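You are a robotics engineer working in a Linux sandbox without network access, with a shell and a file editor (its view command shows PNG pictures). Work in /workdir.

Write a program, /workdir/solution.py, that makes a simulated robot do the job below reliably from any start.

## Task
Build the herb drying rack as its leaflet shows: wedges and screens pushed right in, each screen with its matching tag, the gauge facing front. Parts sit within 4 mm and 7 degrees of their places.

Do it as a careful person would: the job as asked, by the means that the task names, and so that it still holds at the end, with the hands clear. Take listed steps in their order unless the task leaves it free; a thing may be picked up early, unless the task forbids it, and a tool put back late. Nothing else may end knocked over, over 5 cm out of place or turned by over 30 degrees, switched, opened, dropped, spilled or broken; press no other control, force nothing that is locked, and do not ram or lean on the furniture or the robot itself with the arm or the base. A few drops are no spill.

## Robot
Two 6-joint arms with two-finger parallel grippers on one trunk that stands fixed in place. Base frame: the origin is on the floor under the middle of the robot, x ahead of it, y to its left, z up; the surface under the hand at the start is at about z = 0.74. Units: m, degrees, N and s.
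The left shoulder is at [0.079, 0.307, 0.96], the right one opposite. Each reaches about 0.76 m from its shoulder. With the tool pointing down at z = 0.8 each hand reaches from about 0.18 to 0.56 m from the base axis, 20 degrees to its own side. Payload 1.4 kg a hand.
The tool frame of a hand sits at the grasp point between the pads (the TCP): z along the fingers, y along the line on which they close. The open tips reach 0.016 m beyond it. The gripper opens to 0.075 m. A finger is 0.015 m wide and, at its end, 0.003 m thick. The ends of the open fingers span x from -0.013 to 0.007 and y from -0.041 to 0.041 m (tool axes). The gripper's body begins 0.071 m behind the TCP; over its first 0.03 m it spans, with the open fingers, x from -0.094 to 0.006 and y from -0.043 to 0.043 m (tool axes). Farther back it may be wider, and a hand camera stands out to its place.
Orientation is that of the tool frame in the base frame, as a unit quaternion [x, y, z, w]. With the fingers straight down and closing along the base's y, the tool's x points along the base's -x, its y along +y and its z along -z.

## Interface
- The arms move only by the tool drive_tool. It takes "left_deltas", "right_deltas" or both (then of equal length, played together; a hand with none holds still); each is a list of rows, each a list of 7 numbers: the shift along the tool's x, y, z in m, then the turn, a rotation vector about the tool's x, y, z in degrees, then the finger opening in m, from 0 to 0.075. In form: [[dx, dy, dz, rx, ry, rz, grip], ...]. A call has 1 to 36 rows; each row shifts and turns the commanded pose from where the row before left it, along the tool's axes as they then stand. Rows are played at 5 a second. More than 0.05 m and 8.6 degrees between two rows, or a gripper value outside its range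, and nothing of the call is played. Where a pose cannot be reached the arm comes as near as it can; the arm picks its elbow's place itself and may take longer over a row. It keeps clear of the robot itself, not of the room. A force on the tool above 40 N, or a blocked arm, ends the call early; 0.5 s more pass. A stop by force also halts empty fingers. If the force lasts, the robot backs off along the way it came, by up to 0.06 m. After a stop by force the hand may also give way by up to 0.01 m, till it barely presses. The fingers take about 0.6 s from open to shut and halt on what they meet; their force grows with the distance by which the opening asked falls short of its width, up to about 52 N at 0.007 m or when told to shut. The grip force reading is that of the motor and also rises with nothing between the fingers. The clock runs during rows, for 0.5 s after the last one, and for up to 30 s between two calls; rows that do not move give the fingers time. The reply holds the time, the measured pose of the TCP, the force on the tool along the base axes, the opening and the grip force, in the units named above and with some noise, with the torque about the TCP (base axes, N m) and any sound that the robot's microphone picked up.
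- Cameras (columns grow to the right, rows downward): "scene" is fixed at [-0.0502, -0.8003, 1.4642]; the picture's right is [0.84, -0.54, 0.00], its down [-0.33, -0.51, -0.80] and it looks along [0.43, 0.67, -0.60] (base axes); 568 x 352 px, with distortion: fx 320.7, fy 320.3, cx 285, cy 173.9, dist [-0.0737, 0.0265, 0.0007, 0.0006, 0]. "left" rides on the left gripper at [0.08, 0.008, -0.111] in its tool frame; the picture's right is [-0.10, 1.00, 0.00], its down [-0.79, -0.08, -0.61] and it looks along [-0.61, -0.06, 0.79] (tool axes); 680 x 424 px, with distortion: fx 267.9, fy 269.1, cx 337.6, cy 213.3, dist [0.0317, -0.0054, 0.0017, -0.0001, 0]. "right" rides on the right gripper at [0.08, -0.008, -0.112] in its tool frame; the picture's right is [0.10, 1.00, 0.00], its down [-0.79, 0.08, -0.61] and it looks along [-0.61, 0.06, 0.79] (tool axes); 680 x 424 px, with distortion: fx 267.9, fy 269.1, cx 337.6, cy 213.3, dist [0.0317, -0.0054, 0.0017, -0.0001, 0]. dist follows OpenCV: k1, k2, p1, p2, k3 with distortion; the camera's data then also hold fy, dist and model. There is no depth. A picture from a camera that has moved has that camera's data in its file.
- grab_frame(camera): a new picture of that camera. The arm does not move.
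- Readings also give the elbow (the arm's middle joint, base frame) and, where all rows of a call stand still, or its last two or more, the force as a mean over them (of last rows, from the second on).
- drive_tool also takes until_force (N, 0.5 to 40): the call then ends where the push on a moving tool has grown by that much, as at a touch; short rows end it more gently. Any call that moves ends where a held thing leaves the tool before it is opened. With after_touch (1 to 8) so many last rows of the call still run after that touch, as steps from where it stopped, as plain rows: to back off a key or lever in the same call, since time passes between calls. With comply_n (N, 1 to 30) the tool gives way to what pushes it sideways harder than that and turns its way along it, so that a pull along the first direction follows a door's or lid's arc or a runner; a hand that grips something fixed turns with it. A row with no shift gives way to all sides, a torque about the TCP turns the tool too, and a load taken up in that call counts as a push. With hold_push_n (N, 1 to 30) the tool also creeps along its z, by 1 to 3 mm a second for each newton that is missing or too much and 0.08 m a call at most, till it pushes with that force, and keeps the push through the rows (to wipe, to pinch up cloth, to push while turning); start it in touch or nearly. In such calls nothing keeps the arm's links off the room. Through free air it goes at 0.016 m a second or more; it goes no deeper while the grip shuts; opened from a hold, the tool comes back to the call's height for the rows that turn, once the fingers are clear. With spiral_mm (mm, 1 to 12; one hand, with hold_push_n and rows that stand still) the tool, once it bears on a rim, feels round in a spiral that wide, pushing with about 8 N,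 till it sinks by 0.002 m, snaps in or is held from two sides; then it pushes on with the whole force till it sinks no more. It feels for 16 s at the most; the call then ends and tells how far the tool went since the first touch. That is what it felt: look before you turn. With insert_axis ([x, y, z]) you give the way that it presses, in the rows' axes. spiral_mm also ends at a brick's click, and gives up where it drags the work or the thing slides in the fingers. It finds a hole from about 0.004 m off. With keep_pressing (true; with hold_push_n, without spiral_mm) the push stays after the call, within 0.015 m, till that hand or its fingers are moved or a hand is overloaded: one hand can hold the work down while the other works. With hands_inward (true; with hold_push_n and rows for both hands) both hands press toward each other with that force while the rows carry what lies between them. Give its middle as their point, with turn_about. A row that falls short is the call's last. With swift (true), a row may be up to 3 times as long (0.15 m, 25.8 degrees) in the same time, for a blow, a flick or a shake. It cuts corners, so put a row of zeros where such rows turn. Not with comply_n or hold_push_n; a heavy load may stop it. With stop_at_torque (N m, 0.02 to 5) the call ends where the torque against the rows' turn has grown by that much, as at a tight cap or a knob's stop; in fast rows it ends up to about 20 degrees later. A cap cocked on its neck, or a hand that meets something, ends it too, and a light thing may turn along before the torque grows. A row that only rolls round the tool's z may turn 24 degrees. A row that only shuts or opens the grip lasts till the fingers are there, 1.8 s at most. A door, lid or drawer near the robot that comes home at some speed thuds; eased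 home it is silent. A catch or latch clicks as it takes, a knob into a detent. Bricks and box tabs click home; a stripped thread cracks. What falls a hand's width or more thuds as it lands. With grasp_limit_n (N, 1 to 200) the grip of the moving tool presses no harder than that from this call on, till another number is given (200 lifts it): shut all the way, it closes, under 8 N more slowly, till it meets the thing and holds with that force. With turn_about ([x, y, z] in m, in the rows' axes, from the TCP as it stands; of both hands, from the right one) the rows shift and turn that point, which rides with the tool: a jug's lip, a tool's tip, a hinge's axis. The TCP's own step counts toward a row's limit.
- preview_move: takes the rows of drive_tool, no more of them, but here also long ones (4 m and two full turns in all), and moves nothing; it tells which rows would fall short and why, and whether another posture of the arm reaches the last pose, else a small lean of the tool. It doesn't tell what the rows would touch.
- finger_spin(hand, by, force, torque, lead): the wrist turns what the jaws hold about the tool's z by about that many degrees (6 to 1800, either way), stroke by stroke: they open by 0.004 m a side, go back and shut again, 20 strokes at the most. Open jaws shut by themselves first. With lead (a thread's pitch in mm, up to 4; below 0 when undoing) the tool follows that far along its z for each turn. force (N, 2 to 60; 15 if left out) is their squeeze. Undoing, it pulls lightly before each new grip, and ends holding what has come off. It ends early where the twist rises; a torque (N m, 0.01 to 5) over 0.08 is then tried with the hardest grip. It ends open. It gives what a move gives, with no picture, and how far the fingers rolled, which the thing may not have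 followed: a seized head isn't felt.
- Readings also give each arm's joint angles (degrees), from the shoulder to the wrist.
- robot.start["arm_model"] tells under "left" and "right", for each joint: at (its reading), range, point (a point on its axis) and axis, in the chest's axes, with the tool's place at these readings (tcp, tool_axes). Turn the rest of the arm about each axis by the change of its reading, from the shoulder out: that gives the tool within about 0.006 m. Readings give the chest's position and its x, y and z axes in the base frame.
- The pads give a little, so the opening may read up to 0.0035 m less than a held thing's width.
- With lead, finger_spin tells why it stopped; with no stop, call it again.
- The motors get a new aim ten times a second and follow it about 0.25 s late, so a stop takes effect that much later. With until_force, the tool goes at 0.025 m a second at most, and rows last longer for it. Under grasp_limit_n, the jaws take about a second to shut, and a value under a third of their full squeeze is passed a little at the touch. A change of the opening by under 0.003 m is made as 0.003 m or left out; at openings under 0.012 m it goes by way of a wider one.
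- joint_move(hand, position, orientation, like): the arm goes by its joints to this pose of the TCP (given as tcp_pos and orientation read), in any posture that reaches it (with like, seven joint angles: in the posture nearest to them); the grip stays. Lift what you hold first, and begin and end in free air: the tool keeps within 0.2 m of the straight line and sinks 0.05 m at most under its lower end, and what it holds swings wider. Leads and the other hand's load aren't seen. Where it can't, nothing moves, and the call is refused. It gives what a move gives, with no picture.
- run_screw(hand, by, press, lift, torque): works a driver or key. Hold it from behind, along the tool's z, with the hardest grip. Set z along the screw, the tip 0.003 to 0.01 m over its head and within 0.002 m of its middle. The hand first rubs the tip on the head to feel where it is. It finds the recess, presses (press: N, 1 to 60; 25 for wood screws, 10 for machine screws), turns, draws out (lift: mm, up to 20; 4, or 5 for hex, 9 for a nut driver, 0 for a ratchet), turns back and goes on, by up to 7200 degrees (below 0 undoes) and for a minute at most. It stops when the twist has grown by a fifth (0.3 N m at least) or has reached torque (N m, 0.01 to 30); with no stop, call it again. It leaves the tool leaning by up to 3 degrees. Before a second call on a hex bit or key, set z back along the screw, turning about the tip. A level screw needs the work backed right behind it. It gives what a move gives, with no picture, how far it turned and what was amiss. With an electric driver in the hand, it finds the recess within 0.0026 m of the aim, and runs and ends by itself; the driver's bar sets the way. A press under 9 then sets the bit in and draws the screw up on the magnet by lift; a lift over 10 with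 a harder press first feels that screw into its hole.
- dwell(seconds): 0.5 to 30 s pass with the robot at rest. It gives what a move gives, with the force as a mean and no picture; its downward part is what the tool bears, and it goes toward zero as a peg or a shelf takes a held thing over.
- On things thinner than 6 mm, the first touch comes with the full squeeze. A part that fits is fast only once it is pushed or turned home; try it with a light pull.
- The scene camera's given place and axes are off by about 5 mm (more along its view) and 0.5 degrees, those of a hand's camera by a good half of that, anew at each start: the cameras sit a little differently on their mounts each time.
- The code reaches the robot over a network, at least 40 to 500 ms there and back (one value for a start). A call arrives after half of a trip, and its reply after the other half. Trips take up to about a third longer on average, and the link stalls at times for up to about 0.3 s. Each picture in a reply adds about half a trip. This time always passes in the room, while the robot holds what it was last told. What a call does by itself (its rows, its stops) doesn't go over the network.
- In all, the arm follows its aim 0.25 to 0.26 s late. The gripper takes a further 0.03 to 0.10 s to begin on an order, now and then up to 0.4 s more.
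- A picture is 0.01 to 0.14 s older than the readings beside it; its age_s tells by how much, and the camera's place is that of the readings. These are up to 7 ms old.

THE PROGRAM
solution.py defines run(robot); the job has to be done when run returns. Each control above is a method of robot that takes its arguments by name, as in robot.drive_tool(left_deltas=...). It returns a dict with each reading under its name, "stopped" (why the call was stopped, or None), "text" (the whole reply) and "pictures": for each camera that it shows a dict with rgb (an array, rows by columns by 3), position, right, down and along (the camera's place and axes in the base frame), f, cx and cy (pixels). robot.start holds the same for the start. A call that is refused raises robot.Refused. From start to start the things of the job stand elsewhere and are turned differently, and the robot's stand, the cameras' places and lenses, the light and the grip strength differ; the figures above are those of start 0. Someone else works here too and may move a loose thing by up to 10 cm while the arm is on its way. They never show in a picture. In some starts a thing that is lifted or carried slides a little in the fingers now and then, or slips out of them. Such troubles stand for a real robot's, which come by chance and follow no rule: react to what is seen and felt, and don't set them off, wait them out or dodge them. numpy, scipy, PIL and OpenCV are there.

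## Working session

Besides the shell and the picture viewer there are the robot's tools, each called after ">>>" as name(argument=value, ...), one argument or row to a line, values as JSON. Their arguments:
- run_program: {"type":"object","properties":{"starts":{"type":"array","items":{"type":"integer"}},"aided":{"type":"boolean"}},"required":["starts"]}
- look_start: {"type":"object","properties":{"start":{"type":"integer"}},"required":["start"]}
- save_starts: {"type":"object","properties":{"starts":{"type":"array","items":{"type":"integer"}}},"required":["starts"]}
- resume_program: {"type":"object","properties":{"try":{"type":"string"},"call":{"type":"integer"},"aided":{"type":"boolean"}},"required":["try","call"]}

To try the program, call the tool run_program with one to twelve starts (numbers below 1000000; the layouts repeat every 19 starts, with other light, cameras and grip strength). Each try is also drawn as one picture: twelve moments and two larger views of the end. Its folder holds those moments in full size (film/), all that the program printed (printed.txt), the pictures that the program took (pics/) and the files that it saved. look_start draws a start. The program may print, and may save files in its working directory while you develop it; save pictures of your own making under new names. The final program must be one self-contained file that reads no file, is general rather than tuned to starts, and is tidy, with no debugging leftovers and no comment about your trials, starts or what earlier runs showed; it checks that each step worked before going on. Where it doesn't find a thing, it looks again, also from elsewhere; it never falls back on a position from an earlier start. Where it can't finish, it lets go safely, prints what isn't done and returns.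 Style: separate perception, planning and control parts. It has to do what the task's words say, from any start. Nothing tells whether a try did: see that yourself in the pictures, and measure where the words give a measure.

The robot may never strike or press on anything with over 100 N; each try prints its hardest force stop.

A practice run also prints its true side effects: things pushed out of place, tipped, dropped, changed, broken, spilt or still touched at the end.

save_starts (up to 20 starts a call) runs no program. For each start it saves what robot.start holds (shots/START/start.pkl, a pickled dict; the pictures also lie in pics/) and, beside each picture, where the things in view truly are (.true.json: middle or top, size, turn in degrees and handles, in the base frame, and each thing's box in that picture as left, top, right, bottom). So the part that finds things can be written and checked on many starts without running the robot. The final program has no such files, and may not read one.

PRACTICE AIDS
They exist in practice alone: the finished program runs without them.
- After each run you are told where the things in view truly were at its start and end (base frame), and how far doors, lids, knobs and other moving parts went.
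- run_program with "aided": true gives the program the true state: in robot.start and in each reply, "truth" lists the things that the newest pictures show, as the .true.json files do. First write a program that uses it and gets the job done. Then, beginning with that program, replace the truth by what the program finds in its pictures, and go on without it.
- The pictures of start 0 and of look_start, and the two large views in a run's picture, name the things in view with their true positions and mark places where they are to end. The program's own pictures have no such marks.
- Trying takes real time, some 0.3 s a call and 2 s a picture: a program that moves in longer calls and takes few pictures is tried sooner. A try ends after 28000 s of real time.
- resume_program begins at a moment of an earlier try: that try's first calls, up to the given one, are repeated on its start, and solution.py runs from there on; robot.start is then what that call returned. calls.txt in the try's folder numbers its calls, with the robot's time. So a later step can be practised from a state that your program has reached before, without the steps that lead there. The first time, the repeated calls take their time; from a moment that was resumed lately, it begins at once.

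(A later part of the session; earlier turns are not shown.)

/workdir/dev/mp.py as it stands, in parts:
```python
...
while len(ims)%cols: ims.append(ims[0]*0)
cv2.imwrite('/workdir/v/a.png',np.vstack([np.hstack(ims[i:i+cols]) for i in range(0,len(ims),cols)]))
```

View /workdir/v/end_316.png

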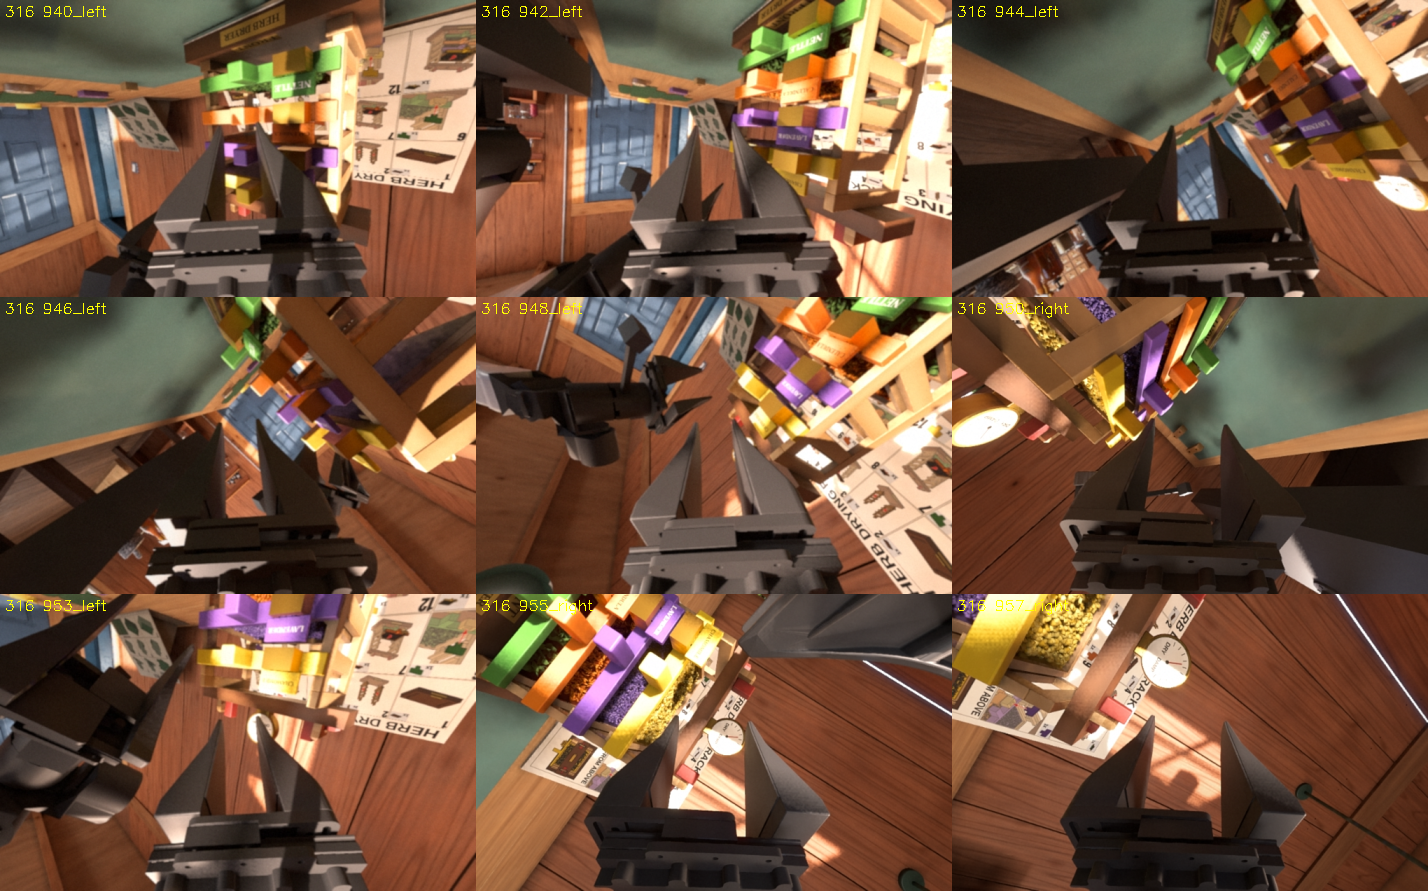

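View /workdir/v/end_318.png

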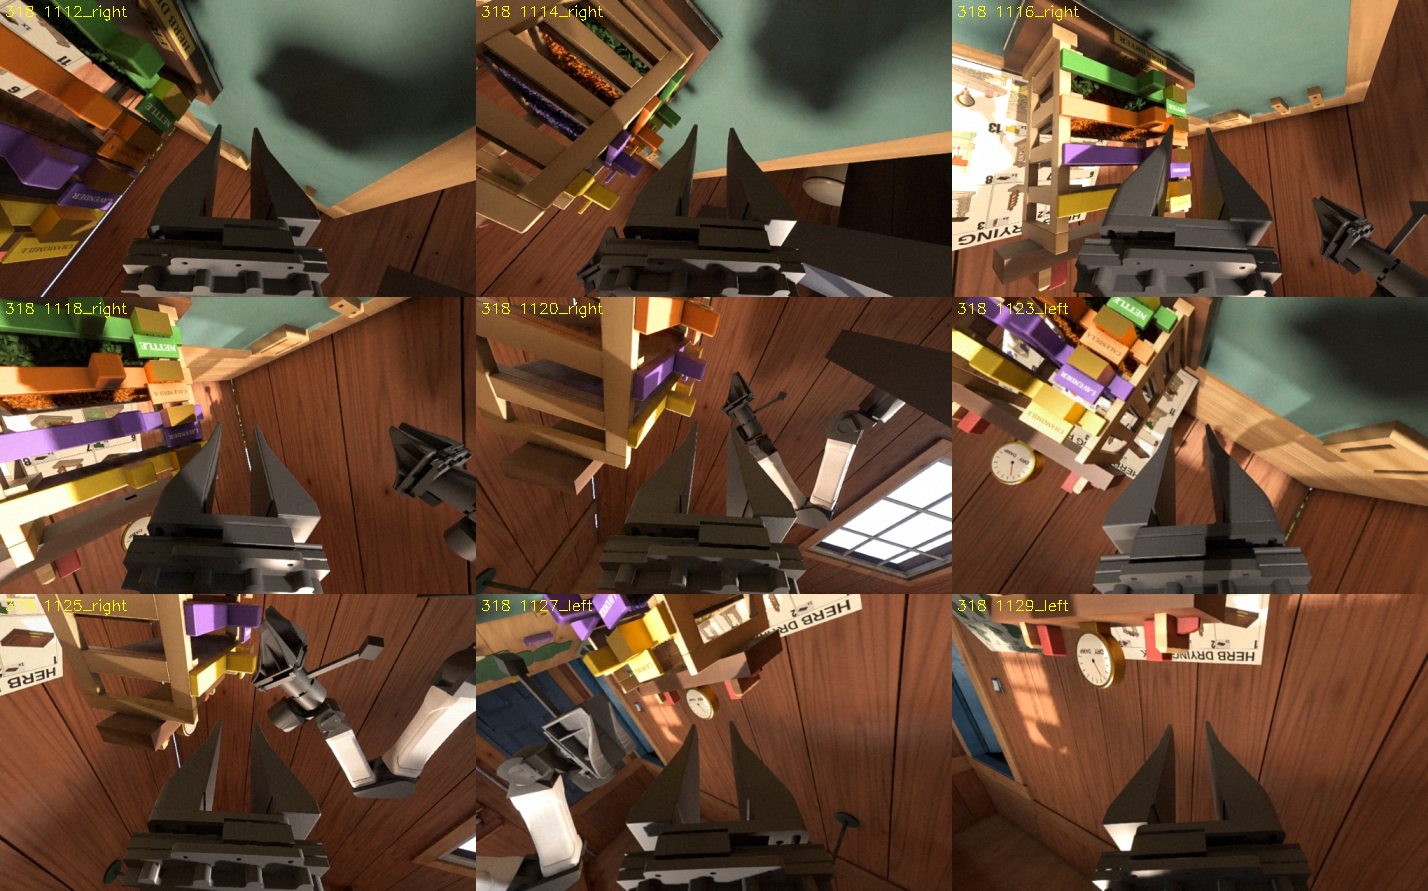

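View /workdir/v/end_320.png

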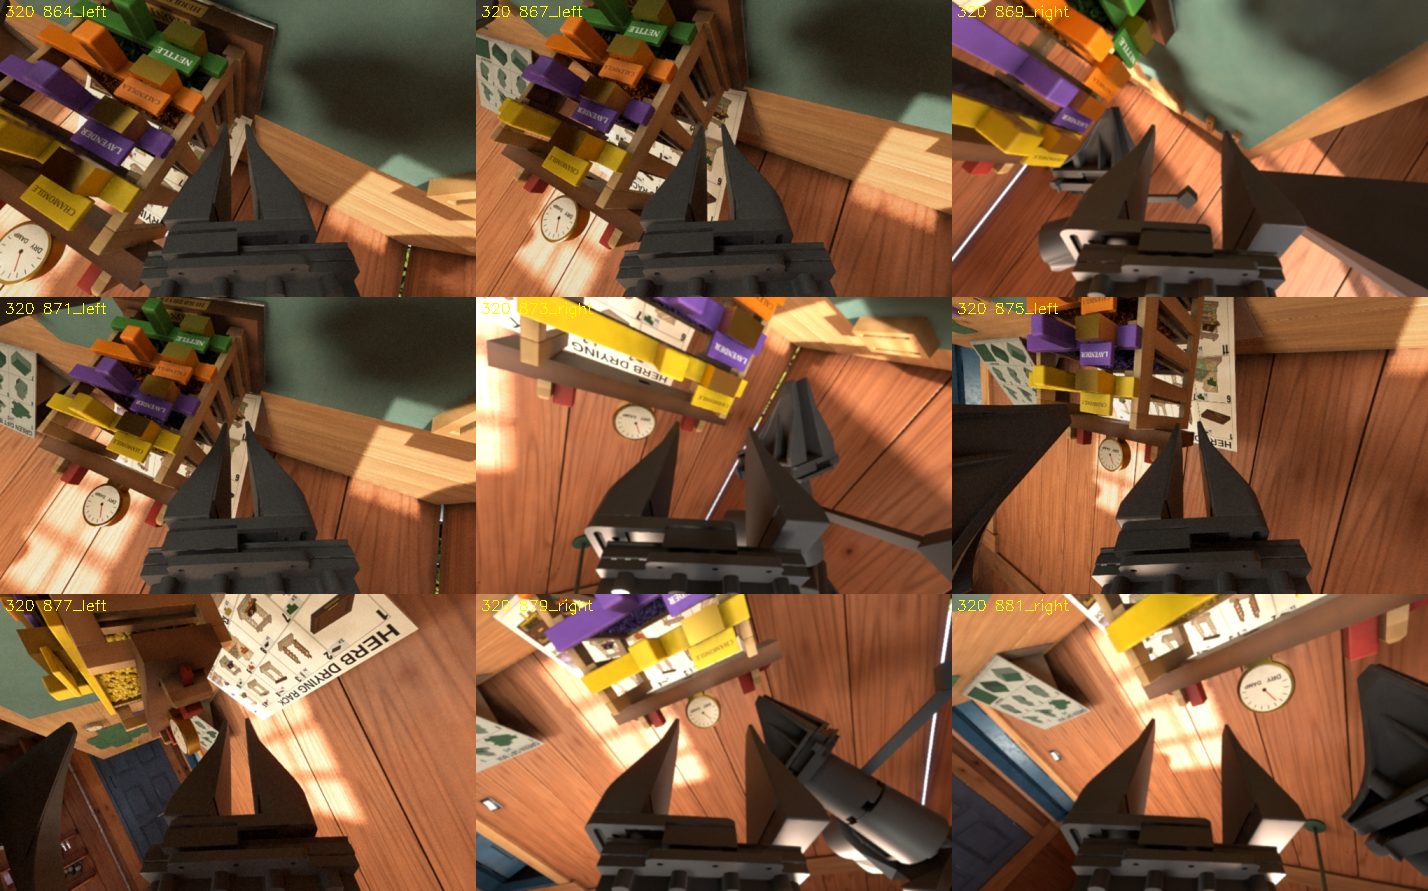

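View /workdir/v/end_323.png

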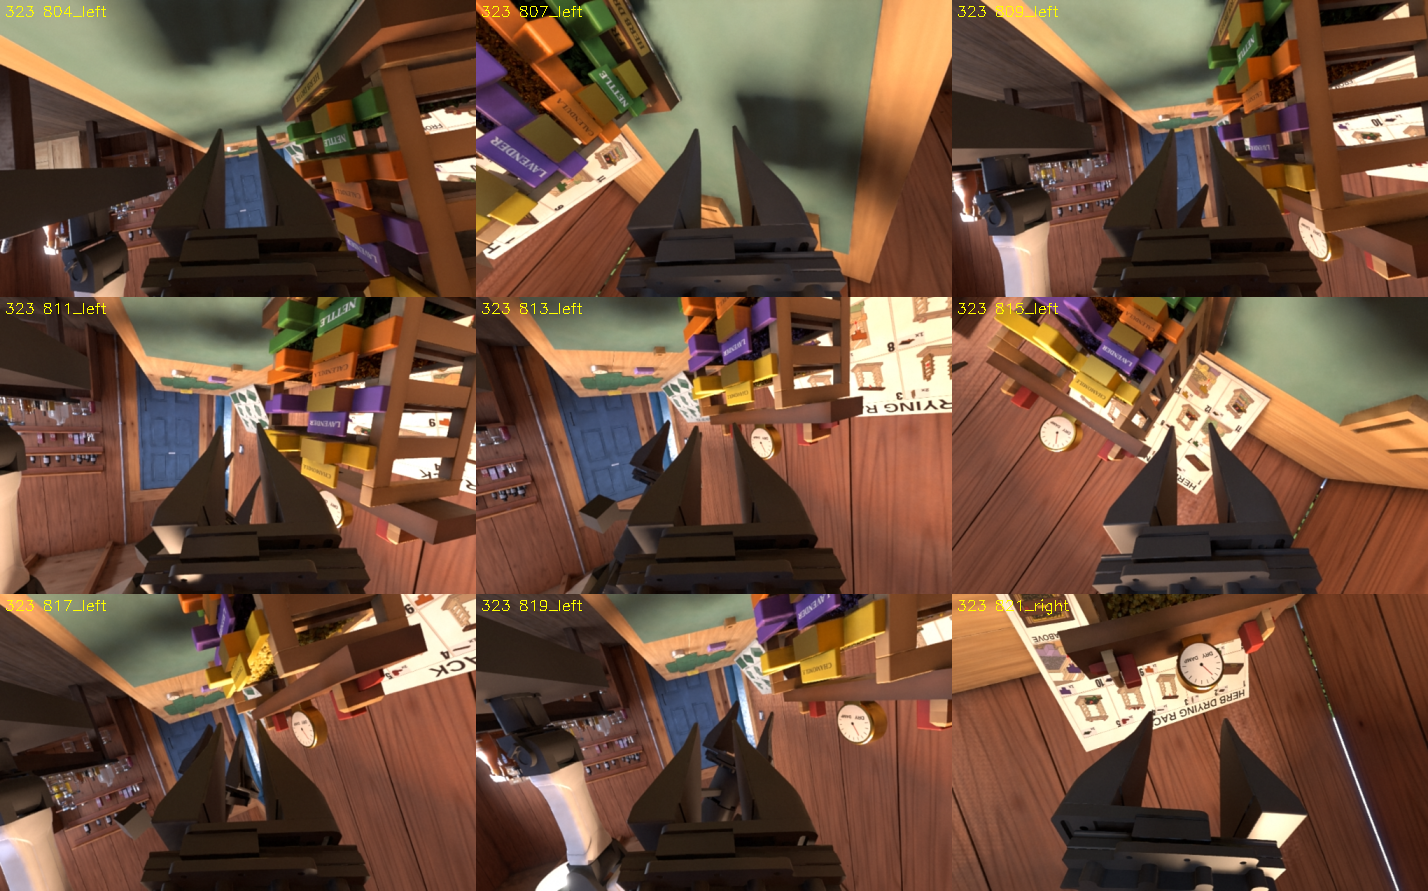

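```bash
cd /workdir; head -5 runs/062_start320/calls.txt; for s in 314 316 318 320 321; do echo $s; grep -a -i -n "thud\|left the tool\|stopped\|sound" runs/062_start$s/calls.txt | head -5; done; awk '{print $1,$2,$3,$4,$5}' runs/062_start320/calls.txt | sed -n '300,306p'; cmp solution.py runs/062_start320/solution.py && echo same
```

```text
1 2.5 s drive_tool
2 4.8 s drive_tool
3 4.9 s grab_frame
4 5.6 s grab_frame
5 8.8 s drive_tool
314
316
318
320
321
300 630.3 s drive_tool 
301 631.2 s drive_tool 
302 632.0 s drive_tool 
303 632.9 s drive_tool 
304 633.7 s drive_tool 
305 635.6 s drive_tool 
306 637.6 s drive_tool 
same
```

>>> run_program(
  starts=[324,325,326,327,328,329,330,335,337,338,339,340],
)

```text
start 324: the program ran to its end; ended at 1732 s after 759 calls; force stops 0; side effects: none; picture: runs/063_start324/film.png
truly, at the start (base frame, m): side frame middle [0.495, 0.283, 0.872], turned -90.0 degrees; side frame middle [0.496, 0.231, 0.872], turned 90.0 degrees; top bar middle [0.398, -0.528, 0.76], turned 117.0 degrees; wedge key middle [0.217, -0.454, 0.747], turned -32.0 degrees; wedge key middle [0.279, -0.533, 0.764], turned 67.0 degrees; humidity gauge middle [0.486, -0.503, 0.788], turned -90.0 degrees; nettle screen middle [0.328, -0.313, 0.76], turned -90.0 degrees; nettle tag middle [0.291, 0.226, 0.771], turned -90.0 degrees; calendula screen middle [0.488, 0.097, 0.76], turned -90.0 degrees; calendula tag middle [0.29, 0.288, 0.771], turned -90.0 degrees; lavender screen middle [0.328, 0.097, 0.76], turned -90.0 degrees; lavender tag middle [0.361, 0.226, 0.771], turned -90.0 degrees; chamomile screen middle [0.488, -0.313, 0.76], turned -90.0 degrees; chamomile tag middle [0.36, 0.288, 0.771], turned -90.0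 degrees; teal work board middle [0.406, -0.108, 0.757], turned -90.0 degrees; rack base middle [0.481, -0.108, 0.765], turned -90.0 degrees
truly, at the end (base frame, m): side frame middle [0.481, -0.038, 0.876], turned -90.0 degrees; side frame middle [0.482, -0.178, 0.876], turned 90.0 degrees; top bar middle [0.481, -0.108, 0.964], turned -90.0 degrees; wedge key middle [0.482, -0.036, 0.985], turned -90.0 degrees; wedge key middle [0.481, -0.181, 0.984], turned 90.0 degrees; humidity gauge middle [0.481, -0.109, 0.99], turned -89.0 degrees; lavender screen middle [0.464, -0.109, 0.884], turned -90.0 degrees; lavender tag middle [0.415, -0.065, 0.895], turned -90.0 degrees; chamomile screen middle [0.464, -0.107, 0.922], turned -90.0 degrees; chamomile tag middle [0.416, -0.063, 0.933], turned -90.0 degrees; rack base middle [0.481, -0.108, 0.765], turned -90.0 degrees; teal work board middle [0.406, -0.108, 0.757], turned -90.0 degrees
Setback: the chamomile tag isn't where it was
Setback: the chamomile tag isn't seen in its seat
The rack is built.

start 325: the program ran to its end; ended at 2040 s after 852 calls; force stops 0; side effects: none; picture: runs/063_start325/film.png
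truly, at the start (base frame, m): side frame middle [0.488, 0.34, 0.872], turned -85.0 degrees; side frame middle [0.493, 0.288, 0.872], turned 95.0 degrees; top bar middle [0.516, -0.381, 0.76], turned 5.0 degrees; wedge key middle [0.296, -0.387, 0.764], turned 51.0 degrees; wedge key middle [0.402, -0.463, 0.764], turned 6.0 degrees; humidity gauge middle [0.552, -0.443, 0.788], turned -85.0 degrees; nettle screen middle [0.377, -0.269, 0.76], turned -85.0 degrees; nettle tag middle [0.289, 0.264, 0.771], turned -85.0 degrees; calendula screen middle [0.498, 0.154, 0.76], turned -85.0 degrees; calendula tag middle [0.283, 0.326, 0.771], turned -85.0 degrees; lavender screen middle [0.338, 0.139, 0.76], turned -85.0 degrees; lavender tag middle [0.359, 0.271, 0.771], turned -85.0 degrees; chamomile screen middle [0.536, -0.254, 0.76], turned -85.0 degrees; chamomile tag middle [0.353, 0.333, 0.771], turned -85.0 degrees; teal work board middle [0.435, -0.058, 0.757], turned -85.0 degrees; rack base middle [0.51, -0.05, 0.765], turned -85.0 degrees
truly, at the end (base frame, m): side frame middle [0.504, 0.019, 0.876], turned -85.0 degrees; side frame middle [0.517, -0.12, 0.876], turned 96.0 degrees; top bar middle [0.51, -0.05, 0.964], turned -85.0 degrees; wedge key middle [0.503, 0.022, 0.985], turned -85.0 degrees; wedge key middle [0.517, -0.122, 0.985], turned 95.0 degrees; humidity gauge middle [0.51, -0.05, 0.99], turned -83.0 degrees; nettle screen middle [0.493, -0.053, 0.808], turned -85.0 degrees; nettle tag middle [0.441, -0.014, 0.819], turned -84.0 degrees; calendula screen middle [0.493, -0.053, 0.846], turned -85.0 degrees; calendula tag middle [0.441, -0.014, 0.857], turned -85.0 degrees; lavender screen middle [0.493, -0.051, 0.884], turned -85.0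 degrees; lavender tag middle [0.441, -0.012, 0.895], turned -85.0 degrees; chamomile screen middle [0.493, -0.053, 0.922], turned -85.0 degrees; chamomile tag middle [0.442, -0.014, 0.933], turned -85.0 degrees; teal work board middle [0.435, -0.058, 0.757], turned -85.0 degrees; rack base middle [0.51, -0.05, 0.765], turned -85.0 degrees
Setback: the right arm was stopped: out of reach
Setback: the calendula tag isn't where it was
The rack is built.

start 326: the program ran to its end; ended at 1505 s after 744 calls; force stops 0; side effects: none; picture: runs/063_start326/film.png
truly, at the start (base frame, m): side frame middle [0.584, 0.356, 0.872], turned -90.0 degrees; side frame middle [0.584, 0.304, 0.872], turned 90.0 degrees; top bar middle [0.547, -0.366, 0.76], turned 0.0 degrees; wedge key middle [0.474, -0.067, 0.764], turned 81.0 degrees; wedge key middle [0.474, -0.452, 0.764], turned 31.0 degrees; humidity gauge middle [0.577, -0.43, 0.788], turned -90.0 degrees; nettle screen middle [0.419, -0.184, 0.76], turned -1.0 degrees; nettle tag middle [0.379, 0.298, 0.771], turned -90.0 degrees; calendula screen middle [0.577, 0.17, 0.76], turned -90.0 degrees; calendula tag middle [0.379, 0.36, 0.771], turned -90.0 degrees; lavender screen middle [0.417, 0.169, 0.76], turned -90.0 degrees; lavender tag middle [0.449, 0.298, 0.771], turned -90.0 degrees; chamomile screen middle [0.578, -0.24, 0.76], turned -90.0 degrees; chamomile tag middle [0.449, 0.36, 0.771], turned -90.0 degrees; teal work board middle [0.495, -0.036, 0.757], turned -90.0 degrees; rack base middle [0.57, -0.035, 0.765], turned -90.0 degrees
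truly, at the end (base frame, m): side frame middle [0.571, 0.034, 0.876], turned -90.0 degrees; side frame middle [0.571, -0.106, 0.876], turned 90.0 degrees; top bar middle [0.571, -0.036, 0.964], turned 90.0 degrees; wedge key middle [0.571, -0.107, 0.985], turned 90.0 degrees; wedge key middle [0.57, 0.036, 0.985], turned -91.0 degrees; humidity gauge middle [0.571, -0.036, 0.99], turned -89.0 degrees; nettle screen middle [0.553, -0.037, 0.808], turned -90.0 degrees; nettle tag middle [0.505, 0.006, 0.819], turned -90.0 degrees; calendula screen middle [0.553, -0.037, 0.846], turned -90.0 degrees; calendula tag middle [0.505, 0.007, 0.857], turned -91.0 degrees; lavender screen middle [0.554, -0.037, 0.884], turned -90.0 degrees; lavender tag middle [0.506, 0.007, 0.895], turned -90.0 degrees; chamomile screen middle [0.554, -0.036, 0.922], turned -90.0 degrees; chamomile tag middle [0.505, 0.008, 0.933], turned -89.0 degrees; teal work board middle [0.495, -0.036, 0.757], turned -90.0 degrees; rack base middle [0.57, -0.035, 0.765], turned -90.0 degrees
The rack is built.

start 327: the program ran to its end; ended at 2009 s after 886 calls; force stops 0; side effects: none; picture: runs/063_start327/film.png
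truly, at the start (base frame, m): side frame middle [0.575, 0.399, 0.872], turned -92.0 degrees; side frame middle [0.573, 0.347, 0.872], turned 88.0 degrees; top bar middle [0.359, -0.396, 0.76], turned -172.0 degrees; wedge key middle [0.338, -0.034, 0.764], turned 64.0 degrees; wedge key middle [0.578, -0.452, 0.747], turned 8.0 degrees; humidity gauge middle [0.542, -0.3, 0.783], turned -14.0 degrees; nettle screen middle [0.386, -0.19, 0.76], turned -92.0 degrees; nettle tag middle [0.368, 0.35, 0.771], turned -92.0 degrees; calendula screen middle [0.561, 0.213, 0.76], turned -92.0 degrees; calendula tag middle [0.37, 0.411, 0.771], turned -92.0 degrees; lavender screen middle [0.384, 0.212, 0.76], turned -119.0 degrees; lavender tag middle [0.438, 0.347, 0.771], turned -92.0 degrees; chamomile screen middle [0.546, -0.196, 0.76], turned -92.0 degrees; chamomile tag middle [0.44, 0.409, 0.771], turned -92.0 degrees; plantain salve tin middle [0.373, -0.616, 0.749], turned -92.0 degrees; wrapped soap middle [0.532, -0.652, 0.749], turned -8.0 degrees
truly, at the end (base frame, m): side frame middle [0.549, 0.079, 0.876], turned -92.0 degrees; side frame middle [0.544, -0.061, 0.876], turned 88.0 degrees; top bar middle [0.546, 0.009, 0.964], turned -92.0 degrees; wedge key middle [0.544, -0.063, 0.985], turned 88.0 degrees; wedge key middle [0.549, 0.08, 0.985], turned -92.0 degrees; humidity gauge middle [0.546, 0.008, 0.99], turned -91.0 degrees; nettle screen middle [0.529, 0.009, 0.808], turned -92.0 degrees; nettle tag middle [0.483, 0.055, 0.819], turned -91.0 degrees; calendula screen middle [0.529, 0.008, 0.846], turned -92.0 degrees; calendula tag middle [0.482, 0.053, 0.857], turned -92.0 degrees; lavender screen middle [0.529, 0.011, 0.884], turned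 -92.0 degrees; lavender tag middle [0.483, 0.056, 0.895], turned -92.0 degrees; chamomile screen middle [0.529, 0.011, 0.922], turned -92.0 degrees; chamomile tag middle [0.482, 0.057, 0.933], turned -93.0 degrees; teal work board middle [0.471, 0.012, 0.757], turned -92.0 degrees; rack base middle [0.546, 0.009, 0.765], turned -92.0 degrees
Setback: the wedge isn't where it was
Setback: the wedge isn't where it was
Setback: the wedge isn't where it was
The rack is built.

start 328: the program ran to its end; ended at 1577 s after 689 calls; force stops 0; side effects: none; picture: runs/063_start328/film.png
truly, at the start (base frame, m): side frame middle [0.612, 0.294, 0.872], turned -92.0 degrees; side frame middle [0.61, 0.242, 0.872], turned 88.0 degrees; top bar middle [0.544, -0.425, 0.76], turned -2.0 degrees; wedge key middle [0.337, -0.438, 0.764], turned 148.0 degrees; wedge key middle [0.382, -0.556, 0.747], turned 165.0 degrees; humidity gauge middle [0.571, -0.491, 0.788], turned -92.0 degrees; nettle screen middle [0.421, -0.295, 0.76], turned -92.0 degrees; nettle tag middle [0.405, 0.245, 0.771], turned -92.0 degrees; calendula screen middle [0.597, 0.109, 0.76], turned -92.0 degrees; calendula tag middle [0.408, 0.307, 0.771], turned -92.0 degrees; lavender screen middle [0.437, 0.115, 0.76], turned -92.0 degrees; lavender tag middle [0.475, 0.243, 0.771], turned -92.0 degrees; chamomile screen middle [0.581, -0.301, 0.76], turned -92.0 degrees; chamomile tag middle [0.478, 0.304, 0.771], turned -92.0 degrees; teal work board middle [0.507, -0.093, 0.757], turned -92.0 degrees; rack base middle [0.582, -0.096, 0.765], turned -92.0 degrees
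truly, at the end (base frame, m): side frame middle [0.585, -0.026, 0.876], turned -92.0 degrees; side frame middle [0.58, -0.166, 0.876], turned 88.0 degrees; top bar middle [0.582, -0.096, 0.964], turned 88.0 degrees; wedge key middle [0.58, -0.169, 0.985], turned 88.0 degrees; wedge key middle [0.585, -0.024, 0.985], turned -92.0 degrees; humidity gauge middle [0.582, -0.096, 0.99], turned -92.0 degrees; nettle screen middle [0.565, -0.096, 0.808], turned -93.0 degrees; nettle tag middle [0.519, -0.05, 0.819], turned -93.0 degrees; calendula screen middle [0.565, -0.096, 0.846], turned -92.0 degrees; calendula tag middle [0.519, -0.05, 0.857], turned -93.0 degrees; lavender screen middle [0.565, -0.094, 0.884], turned -92.0 degrees; chamomile screen middle [0.565, -0.095, 0.922], turned -92.0 degrees; teal work board middle [0.507, -0.093, 0.757], turned -92.0 degrees; rack base middle [0.582, -0.096, 0.765], turned -92.0 degrees
The rack is built.

start 329: the program ran to its end; ended at 1741 s after 817 calls; force stops 0; side effects: none; picture: runs/063_start329/film.png
truly, at the start (base frame, m): side frame middle [0.525, 0.359, 0.872], turned -90.0 degrees; side frame middle [0.525, 0.307, 0.872], turned 90.0 degrees; top bar middle [0.488, -0.362, 0.76], turned 0.0 degrees; wedge key middle [0.282, -0.051, 0.764], turned -177.0 degrees; wedge key middle [0.363, -0.459, 0.764], turned -5.0 degrees; humidity gauge middle [0.519, -0.427, 0.788], turned -90.0 degrees; nettle screen middle [0.36, -0.238, 0.76], turned -90.0 degrees; nettle tag middle [0.32, 0.301, 0.771], turned -90.0 degrees; calendula screen middle [0.518, 0.173, 0.76], turned -90.0 degrees; calendula tag middle [0.32, 0.363, 0.771], turned -90.0 degrees; lavender screen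 middle [0.358, 0.172, 0.76], turned -90.0 degrees; lavender tag middle [0.39, 0.301, 0.771], turned -90.0 degrees; chamomile screen middle [0.52, -0.237, 0.76], turned -90.0 degrees; chamomile tag middle [0.39, 0.363, 0.771], turned -90.0 degrees; plantain salve tin middle [0.365, -0.663, 0.749], turned -90.0 degrees; teal work board middle [0.437, -0.032, 0.757], turned -90.0 degrees
truly, at the end (base frame, m): side frame middle [0.512, 0.038, 0.876], turned -90.0 degrees; side frame middle [0.513, -0.102, 0.876], turned 90.0 degrees; top bar middle [0.513, -0.032, 0.964], turned 90.0 degrees; wedge key middle [0.511, 0.04, 0.985], turned -90.0 degrees; wedge key middle [0.513, -0.104, 0.985], turned 90.0 degrees; humidity gauge middle [0.513, -0.031, 0.99], turned -89.0 degrees; nettle screen middle [0.495, -0.032, 0.808], turned -90.0 degrees; nettle tag middle [0.446, 0.012, 0.819], turned -90.0 degrees; calendula screen middle [0.494, -0.034, 0.846], turned -90.0 degrees; calendula tag middle [0.446, 0.01, 0.857], turned -90.0 degrees; lavender screen middle [0.495, -0.033, 0.884], turned -90.0 degrees; lavender tag middle [0.446, 0.01, 0.895], turned -89.0 degrees; chamomile screen middle [0.494, -0.032, 0.922], turned -89.0 degrees; chamomile tag middle [0.446, 0.011, 0.933], turned -88.0 degrees; rack base middle [0.512, -0.032, 0.765], turned -90.0 degrees; teal work board middle [0.437, -0.032, 0.757], turned -90.0 degrees
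Setback: the nettle tag has shifted in the fingers
Setback: the calendula tag isn't where it was
Setback: the calendula tag isn't where it was
Setback: the calendula tag isn't where it was
The rack is built.

start 330: the program ran to its end; ended at 2272 s after 970 calls; force stops 0; side effects: none; picture: runs/063_start330/film.png
truly, at the start (base frame, m): side frame middle [0.522, 0.252, 0.872], turned -91.0 degrees; side frame middle [0.522, 0.2, 0.872], turned 89.0 degrees; top bar middle [0.475, -0.469, 0.76], turned -1.0 degrees; wedge key middle [0.332, -0.211, 0.764], turned 18.0 degrees; wedge key middle [0.541, -0.531, 0.764], turned -153.0 degrees; humidity gauge middle [0.334, -0.581, 0.758], turned -13.0 degrees; nettle screen middle [0.335, -0.342, 0.76], turned -165.0 degrees; nettle tag middle [0.317, 0.197, 0.771], turned -91.0 degrees; calendula screen middle [0.513, 0.066, 0.76], turned -91.0 degrees; calendula tag middle [0.317, 0.259, 0.771], turned -91.0 degrees; lavender screen middle [0.353, 0.068, 0.76], turned -91.0 degrees; lavender tag middle [0.387, 0.196, 0.771], turned -91.0 degrees; chamomile screen middle [0.508, -0.344, 0.76], turned -91.0 degrees; chamomile tag middle [0.387, 0.258, 0.771], turned -91.0 degrees; teal work board middle [0.428, -0.138, 0.757], turned -91.0 degrees; rack base middle [0.503, -0.139, 0.765], turned -91.0 degrees
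truly, at the end (base frame, m): side frame middle [0.505, -0.069, 0.876], turned -91.0 degrees; side frame middle [0.503, -0.209, 0.876], turned 89.0 degrees; top bar middle [0.504, -0.138, 0.964], turned 89.0 degrees; wedge key middle [0.503, -0.21, 0.985], turned 90.0 degrees; wedge key middle [0.505, -0.067, 0.985], turned -91.0 degrees; humidity gauge middle [0.504, -0.139, 0.99], turned -90.0 degrees; nettle screen middle [0.486, -0.14, 0.808], turned -90.0 degrees; nettle tag middle [0.438, -0.096, 0.819], turned -91.0 degrees; calendula screen middle [0.486, -0.139, 0.846], turned -91.0 degrees; calendula tag middle [0.438, -0.095, 0.857], turned -91.0 degrees; lavender screen middle [0.487, -0.141, 0.884], turned -91.0 degrees; lavender tag middle [0.439, -0.096, 0.895], turned -91.0 degrees; chamomile screen middle [0.487, -0.14, 0.922], turned -90.0 degrees; chamomile tag middle [0.439, -0.096, 0.933], turned -90.0 degrees; teal work board middle [0.428, -0.138, 0.757], turned -91.0 degrees; rack base middle [0.504, -0.139, 0.765], turned -91.0 degrees
Setback: the left arm was stopped: stopped in row 12 (left hand): the held thing left the tool; the commanded pose is now the measured one
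Setback: the left arm has not arrived
Setback: the side frame was not found
Setback: the side frame was not found
Setback: the calendula screen isn't where it was
The rack is built.

start 335: the program ran to its end; ended at 1930 s after 841 calls; force stops 0; side effects: none; picture: runs/063_start335/film.png
truly, at the start (base frame, m): side frame middle [0.508, 0.255, 0.872], turned -95.0 degrees; side frame middle [0.503, 0.203, 0.872], turned 85.0 degrees; top bar middle [0.4, -0.459, 0.76], turned -5.0 degrees; wedge key middle [0.198, -0.453, 0.764], turned 81.0 degrees; wedge key middle [0.23, -0.548, 0.764], turned 84.0 degrees; humidity gauge middle [0.424, -0.527, 0.788], turned -95.0 degrees; nettle screen middle [0.285, -0.323, 0.76], turned -95.0 degrees; nettle tag middle [0.298, 0.217, 0.771], turned -95.0 degrees; calendula screen middle [0.483, 0.07, 0.76], turned -95.0 degrees; calendula tag middle [0.304, 0.279, 0.771], turned -95.0 degrees; lavender screen middle [0.323, 0.085, 0.76], turned -95.0 degrees; lavender tag middle [0.368, 0.211, 0.771], turned -95.0 degrees; chamomile screen middle [0.444, -0.338, 0.76], turned -95.0 degrees; chamomile tag middle [0.374, 0.272, 0.771], turned -95.0 degrees; teal work board middle [0.381, -0.126, 0.757], turned -95.0 degrees; rack base middle [0.456, -0.133, 0.765], turned -95.0 degrees
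truly, at the end (base frame, m): side frame middle [0.464, -0.063, 0.876], turned -96.0 degrees; side frame middle [0.45, -0.203, 0.876], turned 85.0 degrees; top bar middle [0.457, -0.133, 0.964], turned 85.0 degrees; wedge key middle [0.464, -0.061, 0.985], turned -96.0 degrees; wedge key middle [0.451, -0.205, 0.984], turned 85.0 degrees; humidity gauge middle [0.457, -0.133, 0.99], turned -95.0 degrees; calendula screen middle [0.44, -0.132, 0.846], turned -95.0 degrees; lavender screen middle [0.44, -0.133, 0.884], turned -95.0 degrees; lavender tag middle [0.395, -0.085, 0.895], turned -95.0 degrees; chamomile screen middle [0.44, -0.132, 0.922], turned -95.0 degrees; chamomile tag middle [0.395, -0.084, 0.933], turned -95.0 degrees; rack base middle [0.456, -0.133, 0.765], turned -95.0 degrees; teal work board middle [0.382, -0.126, 0.757], turned -95.0 degrees; herb drying rack leaflet middle [0.675, -0.156, 0.873], turned -97.0 degrees
Setback: the wedge isn't where it was
Setback: the chamomile tag isn't where it was
Setback: the chamomile tag isn't where it was
The rack is built.

start 337: the program ran to its end; ended at 2188 s after 871 calls; force stops 0; side effects: none; picture: runs/063_start337/film.png
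truly, at the start (base frame, m): side frame middle [0.527, 0.462, 0.872], turned -89.0 degrees; side frame middle [0.528, 0.41, 0.872], turned 91.0 degrees; top bar middle [0.407, -0.356, 0.76], turned 97.0 degrees; wedge key middle [0.522, -0.249, 0.764], turned 97.0 degrees; wedge key middle [0.483, -0.349, 0.764], turned -152.0 degrees; humidity gauge middle [0.532, -0.324, 0.788], turned -89.0 degrees; nettle screen middle [0.371, -0.137, 0.76], turned -89.0 degrees; nettle tag middle [0.323, 0.401, 0.771], turned -89.0 degrees; calendula screen middle [0.523, 0.276, 0.76], turned -89.0 degrees; calendula tag middle [0.322, 0.463, 0.771], turned -89.0 degrees; lavender screen middle [0.363, 0.273, 0.76], turned -89.0 degrees; lavender tag middle [0.393, 0.402, 0.771], turned -89.0 degrees; chamomile screen middle [0.531, -0.134, 0.76], turned -89.0 degrees; chamomile tag middle [0.392, 0.464, 0.771], turned -89.0 degrees; plantain salve tin middle [0.382, -0.562, 0.749], turned -89.0 degrees; teal work board middle [0.445, 0.069, 0.757], turned -89.0 degrees
truly, at the end (base frame, m): side frame middle [0.519, 0.141, 0.876], turned -89.0 degrees; side frame middle [0.521, 0.001, 0.876], turned 91.0 degrees; top bar middle [0.52, 0.07, 0.964], turned 91.0 degrees; wedge key middle [0.521, -0.001, 0.984], turned 91.0 degrees; wedge key middle [0.519, 0.143, 0.985], turned -89.0 degrees; humidity gauge middle [0.52, 0.071, 0.99], turned -89.0 degrees; nettle screen middle [0.502, 0.069, 0.808], turned -89.0 degrees; calendula screen middle [0.502, 0.07, 0.846], turned -89.0 degrees; lavender screen middle [0.502, 0.07, 0.884], turned -89.0 degrees; chamomile screen middle [0.502, 0.071, 0.922], turned -89.0 degrees; chamomile tag middle [0.453, 0.115, 0.933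], turned -89.0 degrees; teal work board middle [0.445, 0.069, 0.757], turned -89.0 degrees; rack base middle [0.52, 0.071, 0.765], turned -89.0 degrees; plantain salve tin middle [0.382, -0.562, 0.749], turned -89.0 degrees; wrapped soap middle [0.542, -0.589, 0.749], turned -5.0 degrees
Setback: the nettle tag has shifted in the fingers
Setback: the nettle tag has shifted in the fingers
Setback: the left arm was stopped: out of reach
The rack is built.

start 338: the program ran to its end; ended at 2024 s after 896 calls; force stops 0; side effects: none; picture: runs/063_start338/film.png
truly, at the start (base frame, m): side frame middle [0.494, 0.367, 0.872], turned -90.0 degrees; side frame middle [0.493, 0.315, 0.872], turned 90.0 degrees; top bar middle [0.357, -0.456, 0.76], turned -82.0 degrees; wedge key middle [0.198, -0.336, 0.747], turned 74.0 degrees; wedge key middle [0.264, -0.427, 0.764], turned 171.0 degrees; humidity gauge middle [0.48, -0.419, 0.788], turned -90.0 degrees; nettle screen middle [0.323, -0.228, 0.76], turned -90.0 degrees; nettle tag middle [0.288, 0.311, 0.771], turned -90.0 degrees; calendula screen middle [0.485, 0.181, 0.76], turned -90.0 degrees; calendula tag middle [0.289, 0.373, 0.771], turned -90.0 degrees; lavender screen middle [0.325, 0.182, 0.76], turned -90.0 degrees; lavender tag middle [0.358, 0.311, 0.771], turned -90.0 degrees; chamomile screen middle [0.483, -0.229, 0.76], turned -90.0 degrees; chamomile tag middle [0.359, 0.373, 0.771], turned -90.0 degrees; teal work board middle [0.402, -0.023, 0.757], turned -90.0 degrees; plantain salve tin middle [0.324, -0.654, 0.749], turned -90.0 degrees
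truly, at the end (base frame, m): side frame middle [0.478, 0.046, 0.876], turned -90.0 degrees; side frame middle [0.477, -0.094, 0.876], turned 90.0 degrees; top bar middle [0.478, -0.023, 0.964], turned 90.0 degrees; wedge key middle [0.478, 0.049, 0.985], turned -90.0 degrees; wedge key middle [0.477, -0.095, 0.985], turned 89.0 degrees; humidity gauge middle [0.478, -0.023, 0.99], turned -90.0 degrees; nettle screen middle [0.46, -0.022, 0.808], turned -90.0 degrees; calendula screen middle [0.461, -0.026, 0.846], turned -90.0 degrees; calendula tag middle [0.412, 0.018, 0.857], turned -89.0 degrees; lavender screen middle [0.46, -0.025, 0.884], turned -90.0 degrees; lavender tag middle [0.413, 0.019, 0.895], turned -90.0 degrees; chamomile screen middle [0.46, -0.024, 0.922], turned -90.0 degrees; chamomile tag middle [0.412, 0.02, 0.933], turned -90.0 degrees; rack base middle [0.477, -0.024, 0.765], turned -90.0 degrees; teal work board middle [0.402, -0.023, 0.757], turned -90.0 degrees
The rack is built.

start 339: the program ran to its end; ended at 1818 s after 759 calls; force stops 0; side effects: none; picture: runs/063_start339/film.png
truly, at the start (base frame, m): side frame middle [0.448, 0.349, 0.872], turned -84.0 degrees; side frame middle [0.453, 0.297, 0.872], turned 96.0 degrees; top bar middle [0.483, -0.372, 0.76], turned 6.0 degrees; wedge key middle [0.454, -0.453, 0.764], turned 48.0 degrees; wedge key middle [0.405, -0.438, 0.764], turned 126.0 degrees; humidity gauge middle [0.519, -0.434, 0.788], turned -84.0 degrees; nettle screen middle [0.332, -0.267, 0.76], turned -179.0 degrees; nettle tag middle [0.25, 0.271, 0.771], turned -84.0 degrees; calendula screen middle [0.459, 0.163, 0.76], turned -84.0 degrees; calendula tag middle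 [0.243, 0.333, 0.771], turned -84.0 degrees; lavender screen middle [0.3, 0.147, 0.76], turned -84.0 degrees; lavender tag middle [0.319, 0.278, 0.771], turned -84.0 degrees; chamomile screen middle [0.507, -0.235, 0.76], turned 1.0 degrees; chamomile tag middle [0.313, 0.34, 0.771], turned -84.0 degrees; teal work board middle [0.399, -0.049, 0.757], turned -84.0 degrees; rack base middle [0.473, -0.041, 0.765], turned -84.0 degrees
truly, at the end (base frame, m): side frame middle [0.467, 0.028, 0.876], turned -84.0 degrees; side frame middle [0.481, -0.111, 0.876], turned 96.0 degrees; top bar middle [0.474, -0.042, 0.964], turned 96.0 degrees; wedge key middle [0.482, -0.113, 0.985], turned 96.0 degrees; wedge key middle [0.466, 0.03, 0.985], turned -85.0 degrees; humidity gauge middle [0.473, -0.041, 0.99], turned -84.0 degrees; nettle screen middle [0.457, -0.044, 0.808], turned -84.0 degrees; nettle tag middle [0.405, -0.006, 0.819], turned -84.0 degrees; calendula screen middle [0.457, -0.041, 0.846], turned -84.0 degrees; calendula tag middle [0.404, -0.003, 0.857], turned -84.0 degrees; lavender screen middle [0.457, -0.042, 0.884], turned -84.0 degrees; lavender tag middle [0.405, -0.003, 0.895], turned -84.0 degrees; chamomile screen middle [0.457, -0.042, 0.922], turned -84.0 degrees; chamomile tag middle [0.404, -0.003, 0.933], turned -83.0 degrees; teal work board middle [0.399, -0.049, 0.757], turned -84.0 degrees; rack base middle [0.473, -0.041, 0.765], turned -84.0 degrees
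The rack is built.

start 340: the program ran to its end; ended at 1921 s after 820 calls; force stops 0; side effects: none; picture: runs/063_start340/film.png
truly, at the start (base frame, m): side frame middle [0.618, 0.338, 0.872], turned -97.0 degrees; side frame middle [0.612, 0.286, 0.872], turned 83.0 degrees; top bar middle [0.496, -0.374, 0.76], turned -7.0 degrees; wedge key middle [0.451, -0.437, 0.764], turned -66.0 degrees; wedge key middle [0.592, -0.456, 0.764], turned -161.0 degrees; humidity gauge middle [0.52, -0.474, 0.783], turned -147.0 degrees; nettle screen middle [0.383, -0.235, 0.76], turned -97.0 degrees; nettle tag middle [0.408, 0.305, 0.771], turned -97.0 degrees; calendula screen middle [0.607, 0.161, 0.76], turned -12.0 degrees; calendula tag middle [0.415, 0.367, 0.771], turned -97.0 degrees; lavender screen middle [0.408, 0.144, 0.76], turned -168.0 degrees; lavender tag middle [0.478, 0.297, 0.771], turned -97.0 degrees; chamomile screen middle [0.542, -0.253, 0.76], turned -97.0 degrees; chamomile tag middle [0.485, 0.359, 0.771], turned -97.0 degrees; teal work board middle [0.484, -0.04, 0.757], turned -97.0 degrees; rack base middle [0.559, -0.049, 0.765], turned -97.0 degrees
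truly, at the end (base frame, m): side frame middle [0.567, 0.021, 0.876], turned -96.0 degrees; side frame middle [0.551, -0.119, 0.876], turned 83.0 degrees; top bar middle [0.559, -0.049, 0.964], turned 83.0 degrees; wedge key middle [0.567, 0.022, 0.985], turned -98.0 degrees; wedge key middle [0.551, -0.121, 0.985], turned 83.0 degrees; humidity gauge middle [0.559, -0.048, 0.99], turned -97.0 degrees; nettle screen middle [0.542, -0.047, 0.808], turned -97.0 degrees; nettle tag middle [0.499, 0.002, 0.819], turned -96.0 degrees; calendula screen middle [0.542, -0.048, 0.846], turned -97.0 degrees; calendula tag middle [0.5, 0.002, 0.857], turned -97.0 degrees; lavender screen middle [0.542, -0.046, 0.884], turned -97.0 degrees; lavender tag middle [0.5, 0.003, 0.895], turned -97.0 degrees; chamomile screen middle [0.542, -0.046, 0.922], turned -97.0 degrees; chamomile tag middle [0.499, 0.003, 0.933], turned -97.0 degrees; teal work board middle [0.484, -0.04, 0.757], turned -97.0 degrees; rack base middle [0.559, -0.049, 0.765], turned -97.0 degrees
The rack is built.
```

```bash
cd /workdir; python3 - <<'E'
s=open('dev/m062.py').read()
a,b=s.index('D={'),s.index('N=[')
D='''D={
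324:[(481,-108,-90),(481,-38,-90),(482,-178,90),(481,-108,-90),(482,-36,-90),(481,-181,90),(481,-109,-89),None,None,None,None,(464,-109,-90),(415,-65,-90),(464,-107,-90),(416,-63,-90)],
325:[(510,-50,-85),(504,19,-85),(517,-120,96),(510,-50,-85),(503,22,-85),(517,-122,95),(510,-50,-83),(493,-53,-85),(441,-14,-84),(493,-53,-85),(441,-14,-85),(493,-51,-85),(441,-12,-85),(493,-53,-85),(442,-14,-85)],
326:[(570,-35,-90),(571,34,-90),(571,-106,90),(571,-36,90),(570,36,-91),(571,-107,90),(571,-36,-89),(553,-37,-90),(505,6,-90),(553,-37,-90),(505,7,-91),(554,-37,-90),(506,7,-90),(554,-36,-90),(505,8,-89)],
327:[(546,9,-92),(549,79,-92),(544,-61,88),(546,9,-92),(549,80,-92),(544,-63,88),(546,8,-91),(529,9,-92),(483,55,-91),(529,8,-92),(482,53,-92),(529,11,-92),(483,56,-92),(529,11,-92),(482,57,-93)],
328:[(582,-96,-92),(585,-26,-92),(580,-166,88),(582,-96,88),(585,-24,-92),(580,-169,88),(582,-96,-92),(565,-96,-93),(519,-50,-93),(565,-96,-92),(519,-50,-93),(565,-94,-92),None,(565,-95,-92),None],
329:[(512,-32,-90),(512,38,-90),(513,-102,90),(513,-32,90),(511,40,-90),(513,-104,90),(513,-31,-89),(495,-32,-90),(446,12,-90),(494,-34,-90),(446,10,-90),(495,-33,-90),(446,10,-89),(494,-32,-89),(446,11,-88)],
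330:[(504,-139,-91),(505,-69,-91),(503,-209,89),(504,-138,89),(505,-67,-91),(503,-210,90),(504,-139,-90),(486,-140,-90),(438,-96,-91),(486,-139,-91),(438,-95,-91),(487,-141,-91),(439,-96,-91),(487,-140,-90),(439,-96,-90)],
335:[(456,-133,-95),(464,-63,-96),(450,-203,85),(457,-133,85),(464,-61,-96),(451,-205,85),(457,-133,-95),None,None,(440,-132,-95),None,(440,-133,-95),(395,-85,-95),(440,-132,-95),(395,-84,-95)],
337:[(520,71,-89),(519,141,-89),(521,1,91),(520,70,91),(519,143,-89),(521,-1,91),(520,71,-89),(502,69,-89),None,(502,70,-89),None,(502,70,-89),None,(502,71,-89),(453,115,-89)],
338:[(477,-24,-90),(478,46,-90),(477,-94,90),(478,-23,90),(478,49,-90),(477,-95,89),(478,-23,-90),(460,-22,-90),None,(461,-26,-90),(412,18,-89),(460,-25,-90),(413,19,-90),(460,-24,-90),(412,20,-90)],
339:[(473,-41,-84),(467,28,-84),(481,-111,96),(474,-42,96),(466,30,-85),(482,-113,96),(473,-41,-84),(457,-44,-84),(405,-6,-84),(457,-41,-84),(404,-3,-84),(457,-42,-84),(405,-3,-84),(457,-42,-84),(404,-3,-83)],
340:[(559,-49,-97),(567,21,-96),(551,-119,83),(559,-49,83),(567,22,-98),(551,-121,83),(559,-48,-97),(542,-47,-97),(499,2,-96),(542,-48,-97),(500,2,-97),(542,-46,-97),(500,3,-97),(542,-46,-97),(499,3,-97)]}
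'''
exec(s[:a]+D+s[b:])
import cv2,glob,numpy as np
rows=[]
for s in (324,328,335,337,338):
    fs=sorted(glob.glob('/workdir/runs/063_start%d/pics/*.png'%s),key=lambda f:int(f.split('/')[-1].split('_')[0]))
    ims=[]
    for f in [fs[i] for i in ((-8,-6,-4) if s!=328 else (-5,-4,-2))]:
        im=cv2.resize(cv2.imread(f),None,fx=.66,fy=.66,interpolation=cv2.INTER_AREA)[:220]; cv2.putText(im,'%d '%s+f.split('/')[-1][:-4],(4,16),0,.5,(0,255,255),1); ims.append(im)
    rows.append(np.hstack(ims))
cv2.imwrite('/workdir/v/a.png',np.vstack(rows))
E
```

```text
324 worst 1.6 mm lT [-1.3 -1. ] worst angle 1 unseen ['nS', 'nT', 'cS', 'cT']
325 worst 2.3 mm nT [-0.9 -2.1] worst angle 2 unseen []
326 worst 3.0 mm nT [-0.3 -3. ] worst angle 1 unseen []
327 worst 2.4 mm cT [-0.8 -2.3] worst angle 1 unseen []
328 worst 1.8 mm lS [-1.1  1.4] worst angle 1 unseen ['lT', 'hT']
329 worst 2.8 mm cS [-2. -2.] worst angle 2 unseen []
330 worst 3.0 mm nT [-2.  -2.2] worst angle 1 unseen []
335 worst 1.9 mm lf [1.9 0.4] worst angle 1 unseen ['nS', 'nT', 'cT']
337 worst 2.6 mm nS [-2.  -1.7] worst angle 0 unseen ['nT', 'cT', 'lT']
338 worst 2.2 mm nS [-1.  2.] worst angle 1 unseen ['nT']
339 worst 2.2 mm nT [ 0.7 -2.1] worst angle 1 unseen []
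340 worst 1.5 mm lS [-1.2  0.9] worst angle 1 unseen []
```

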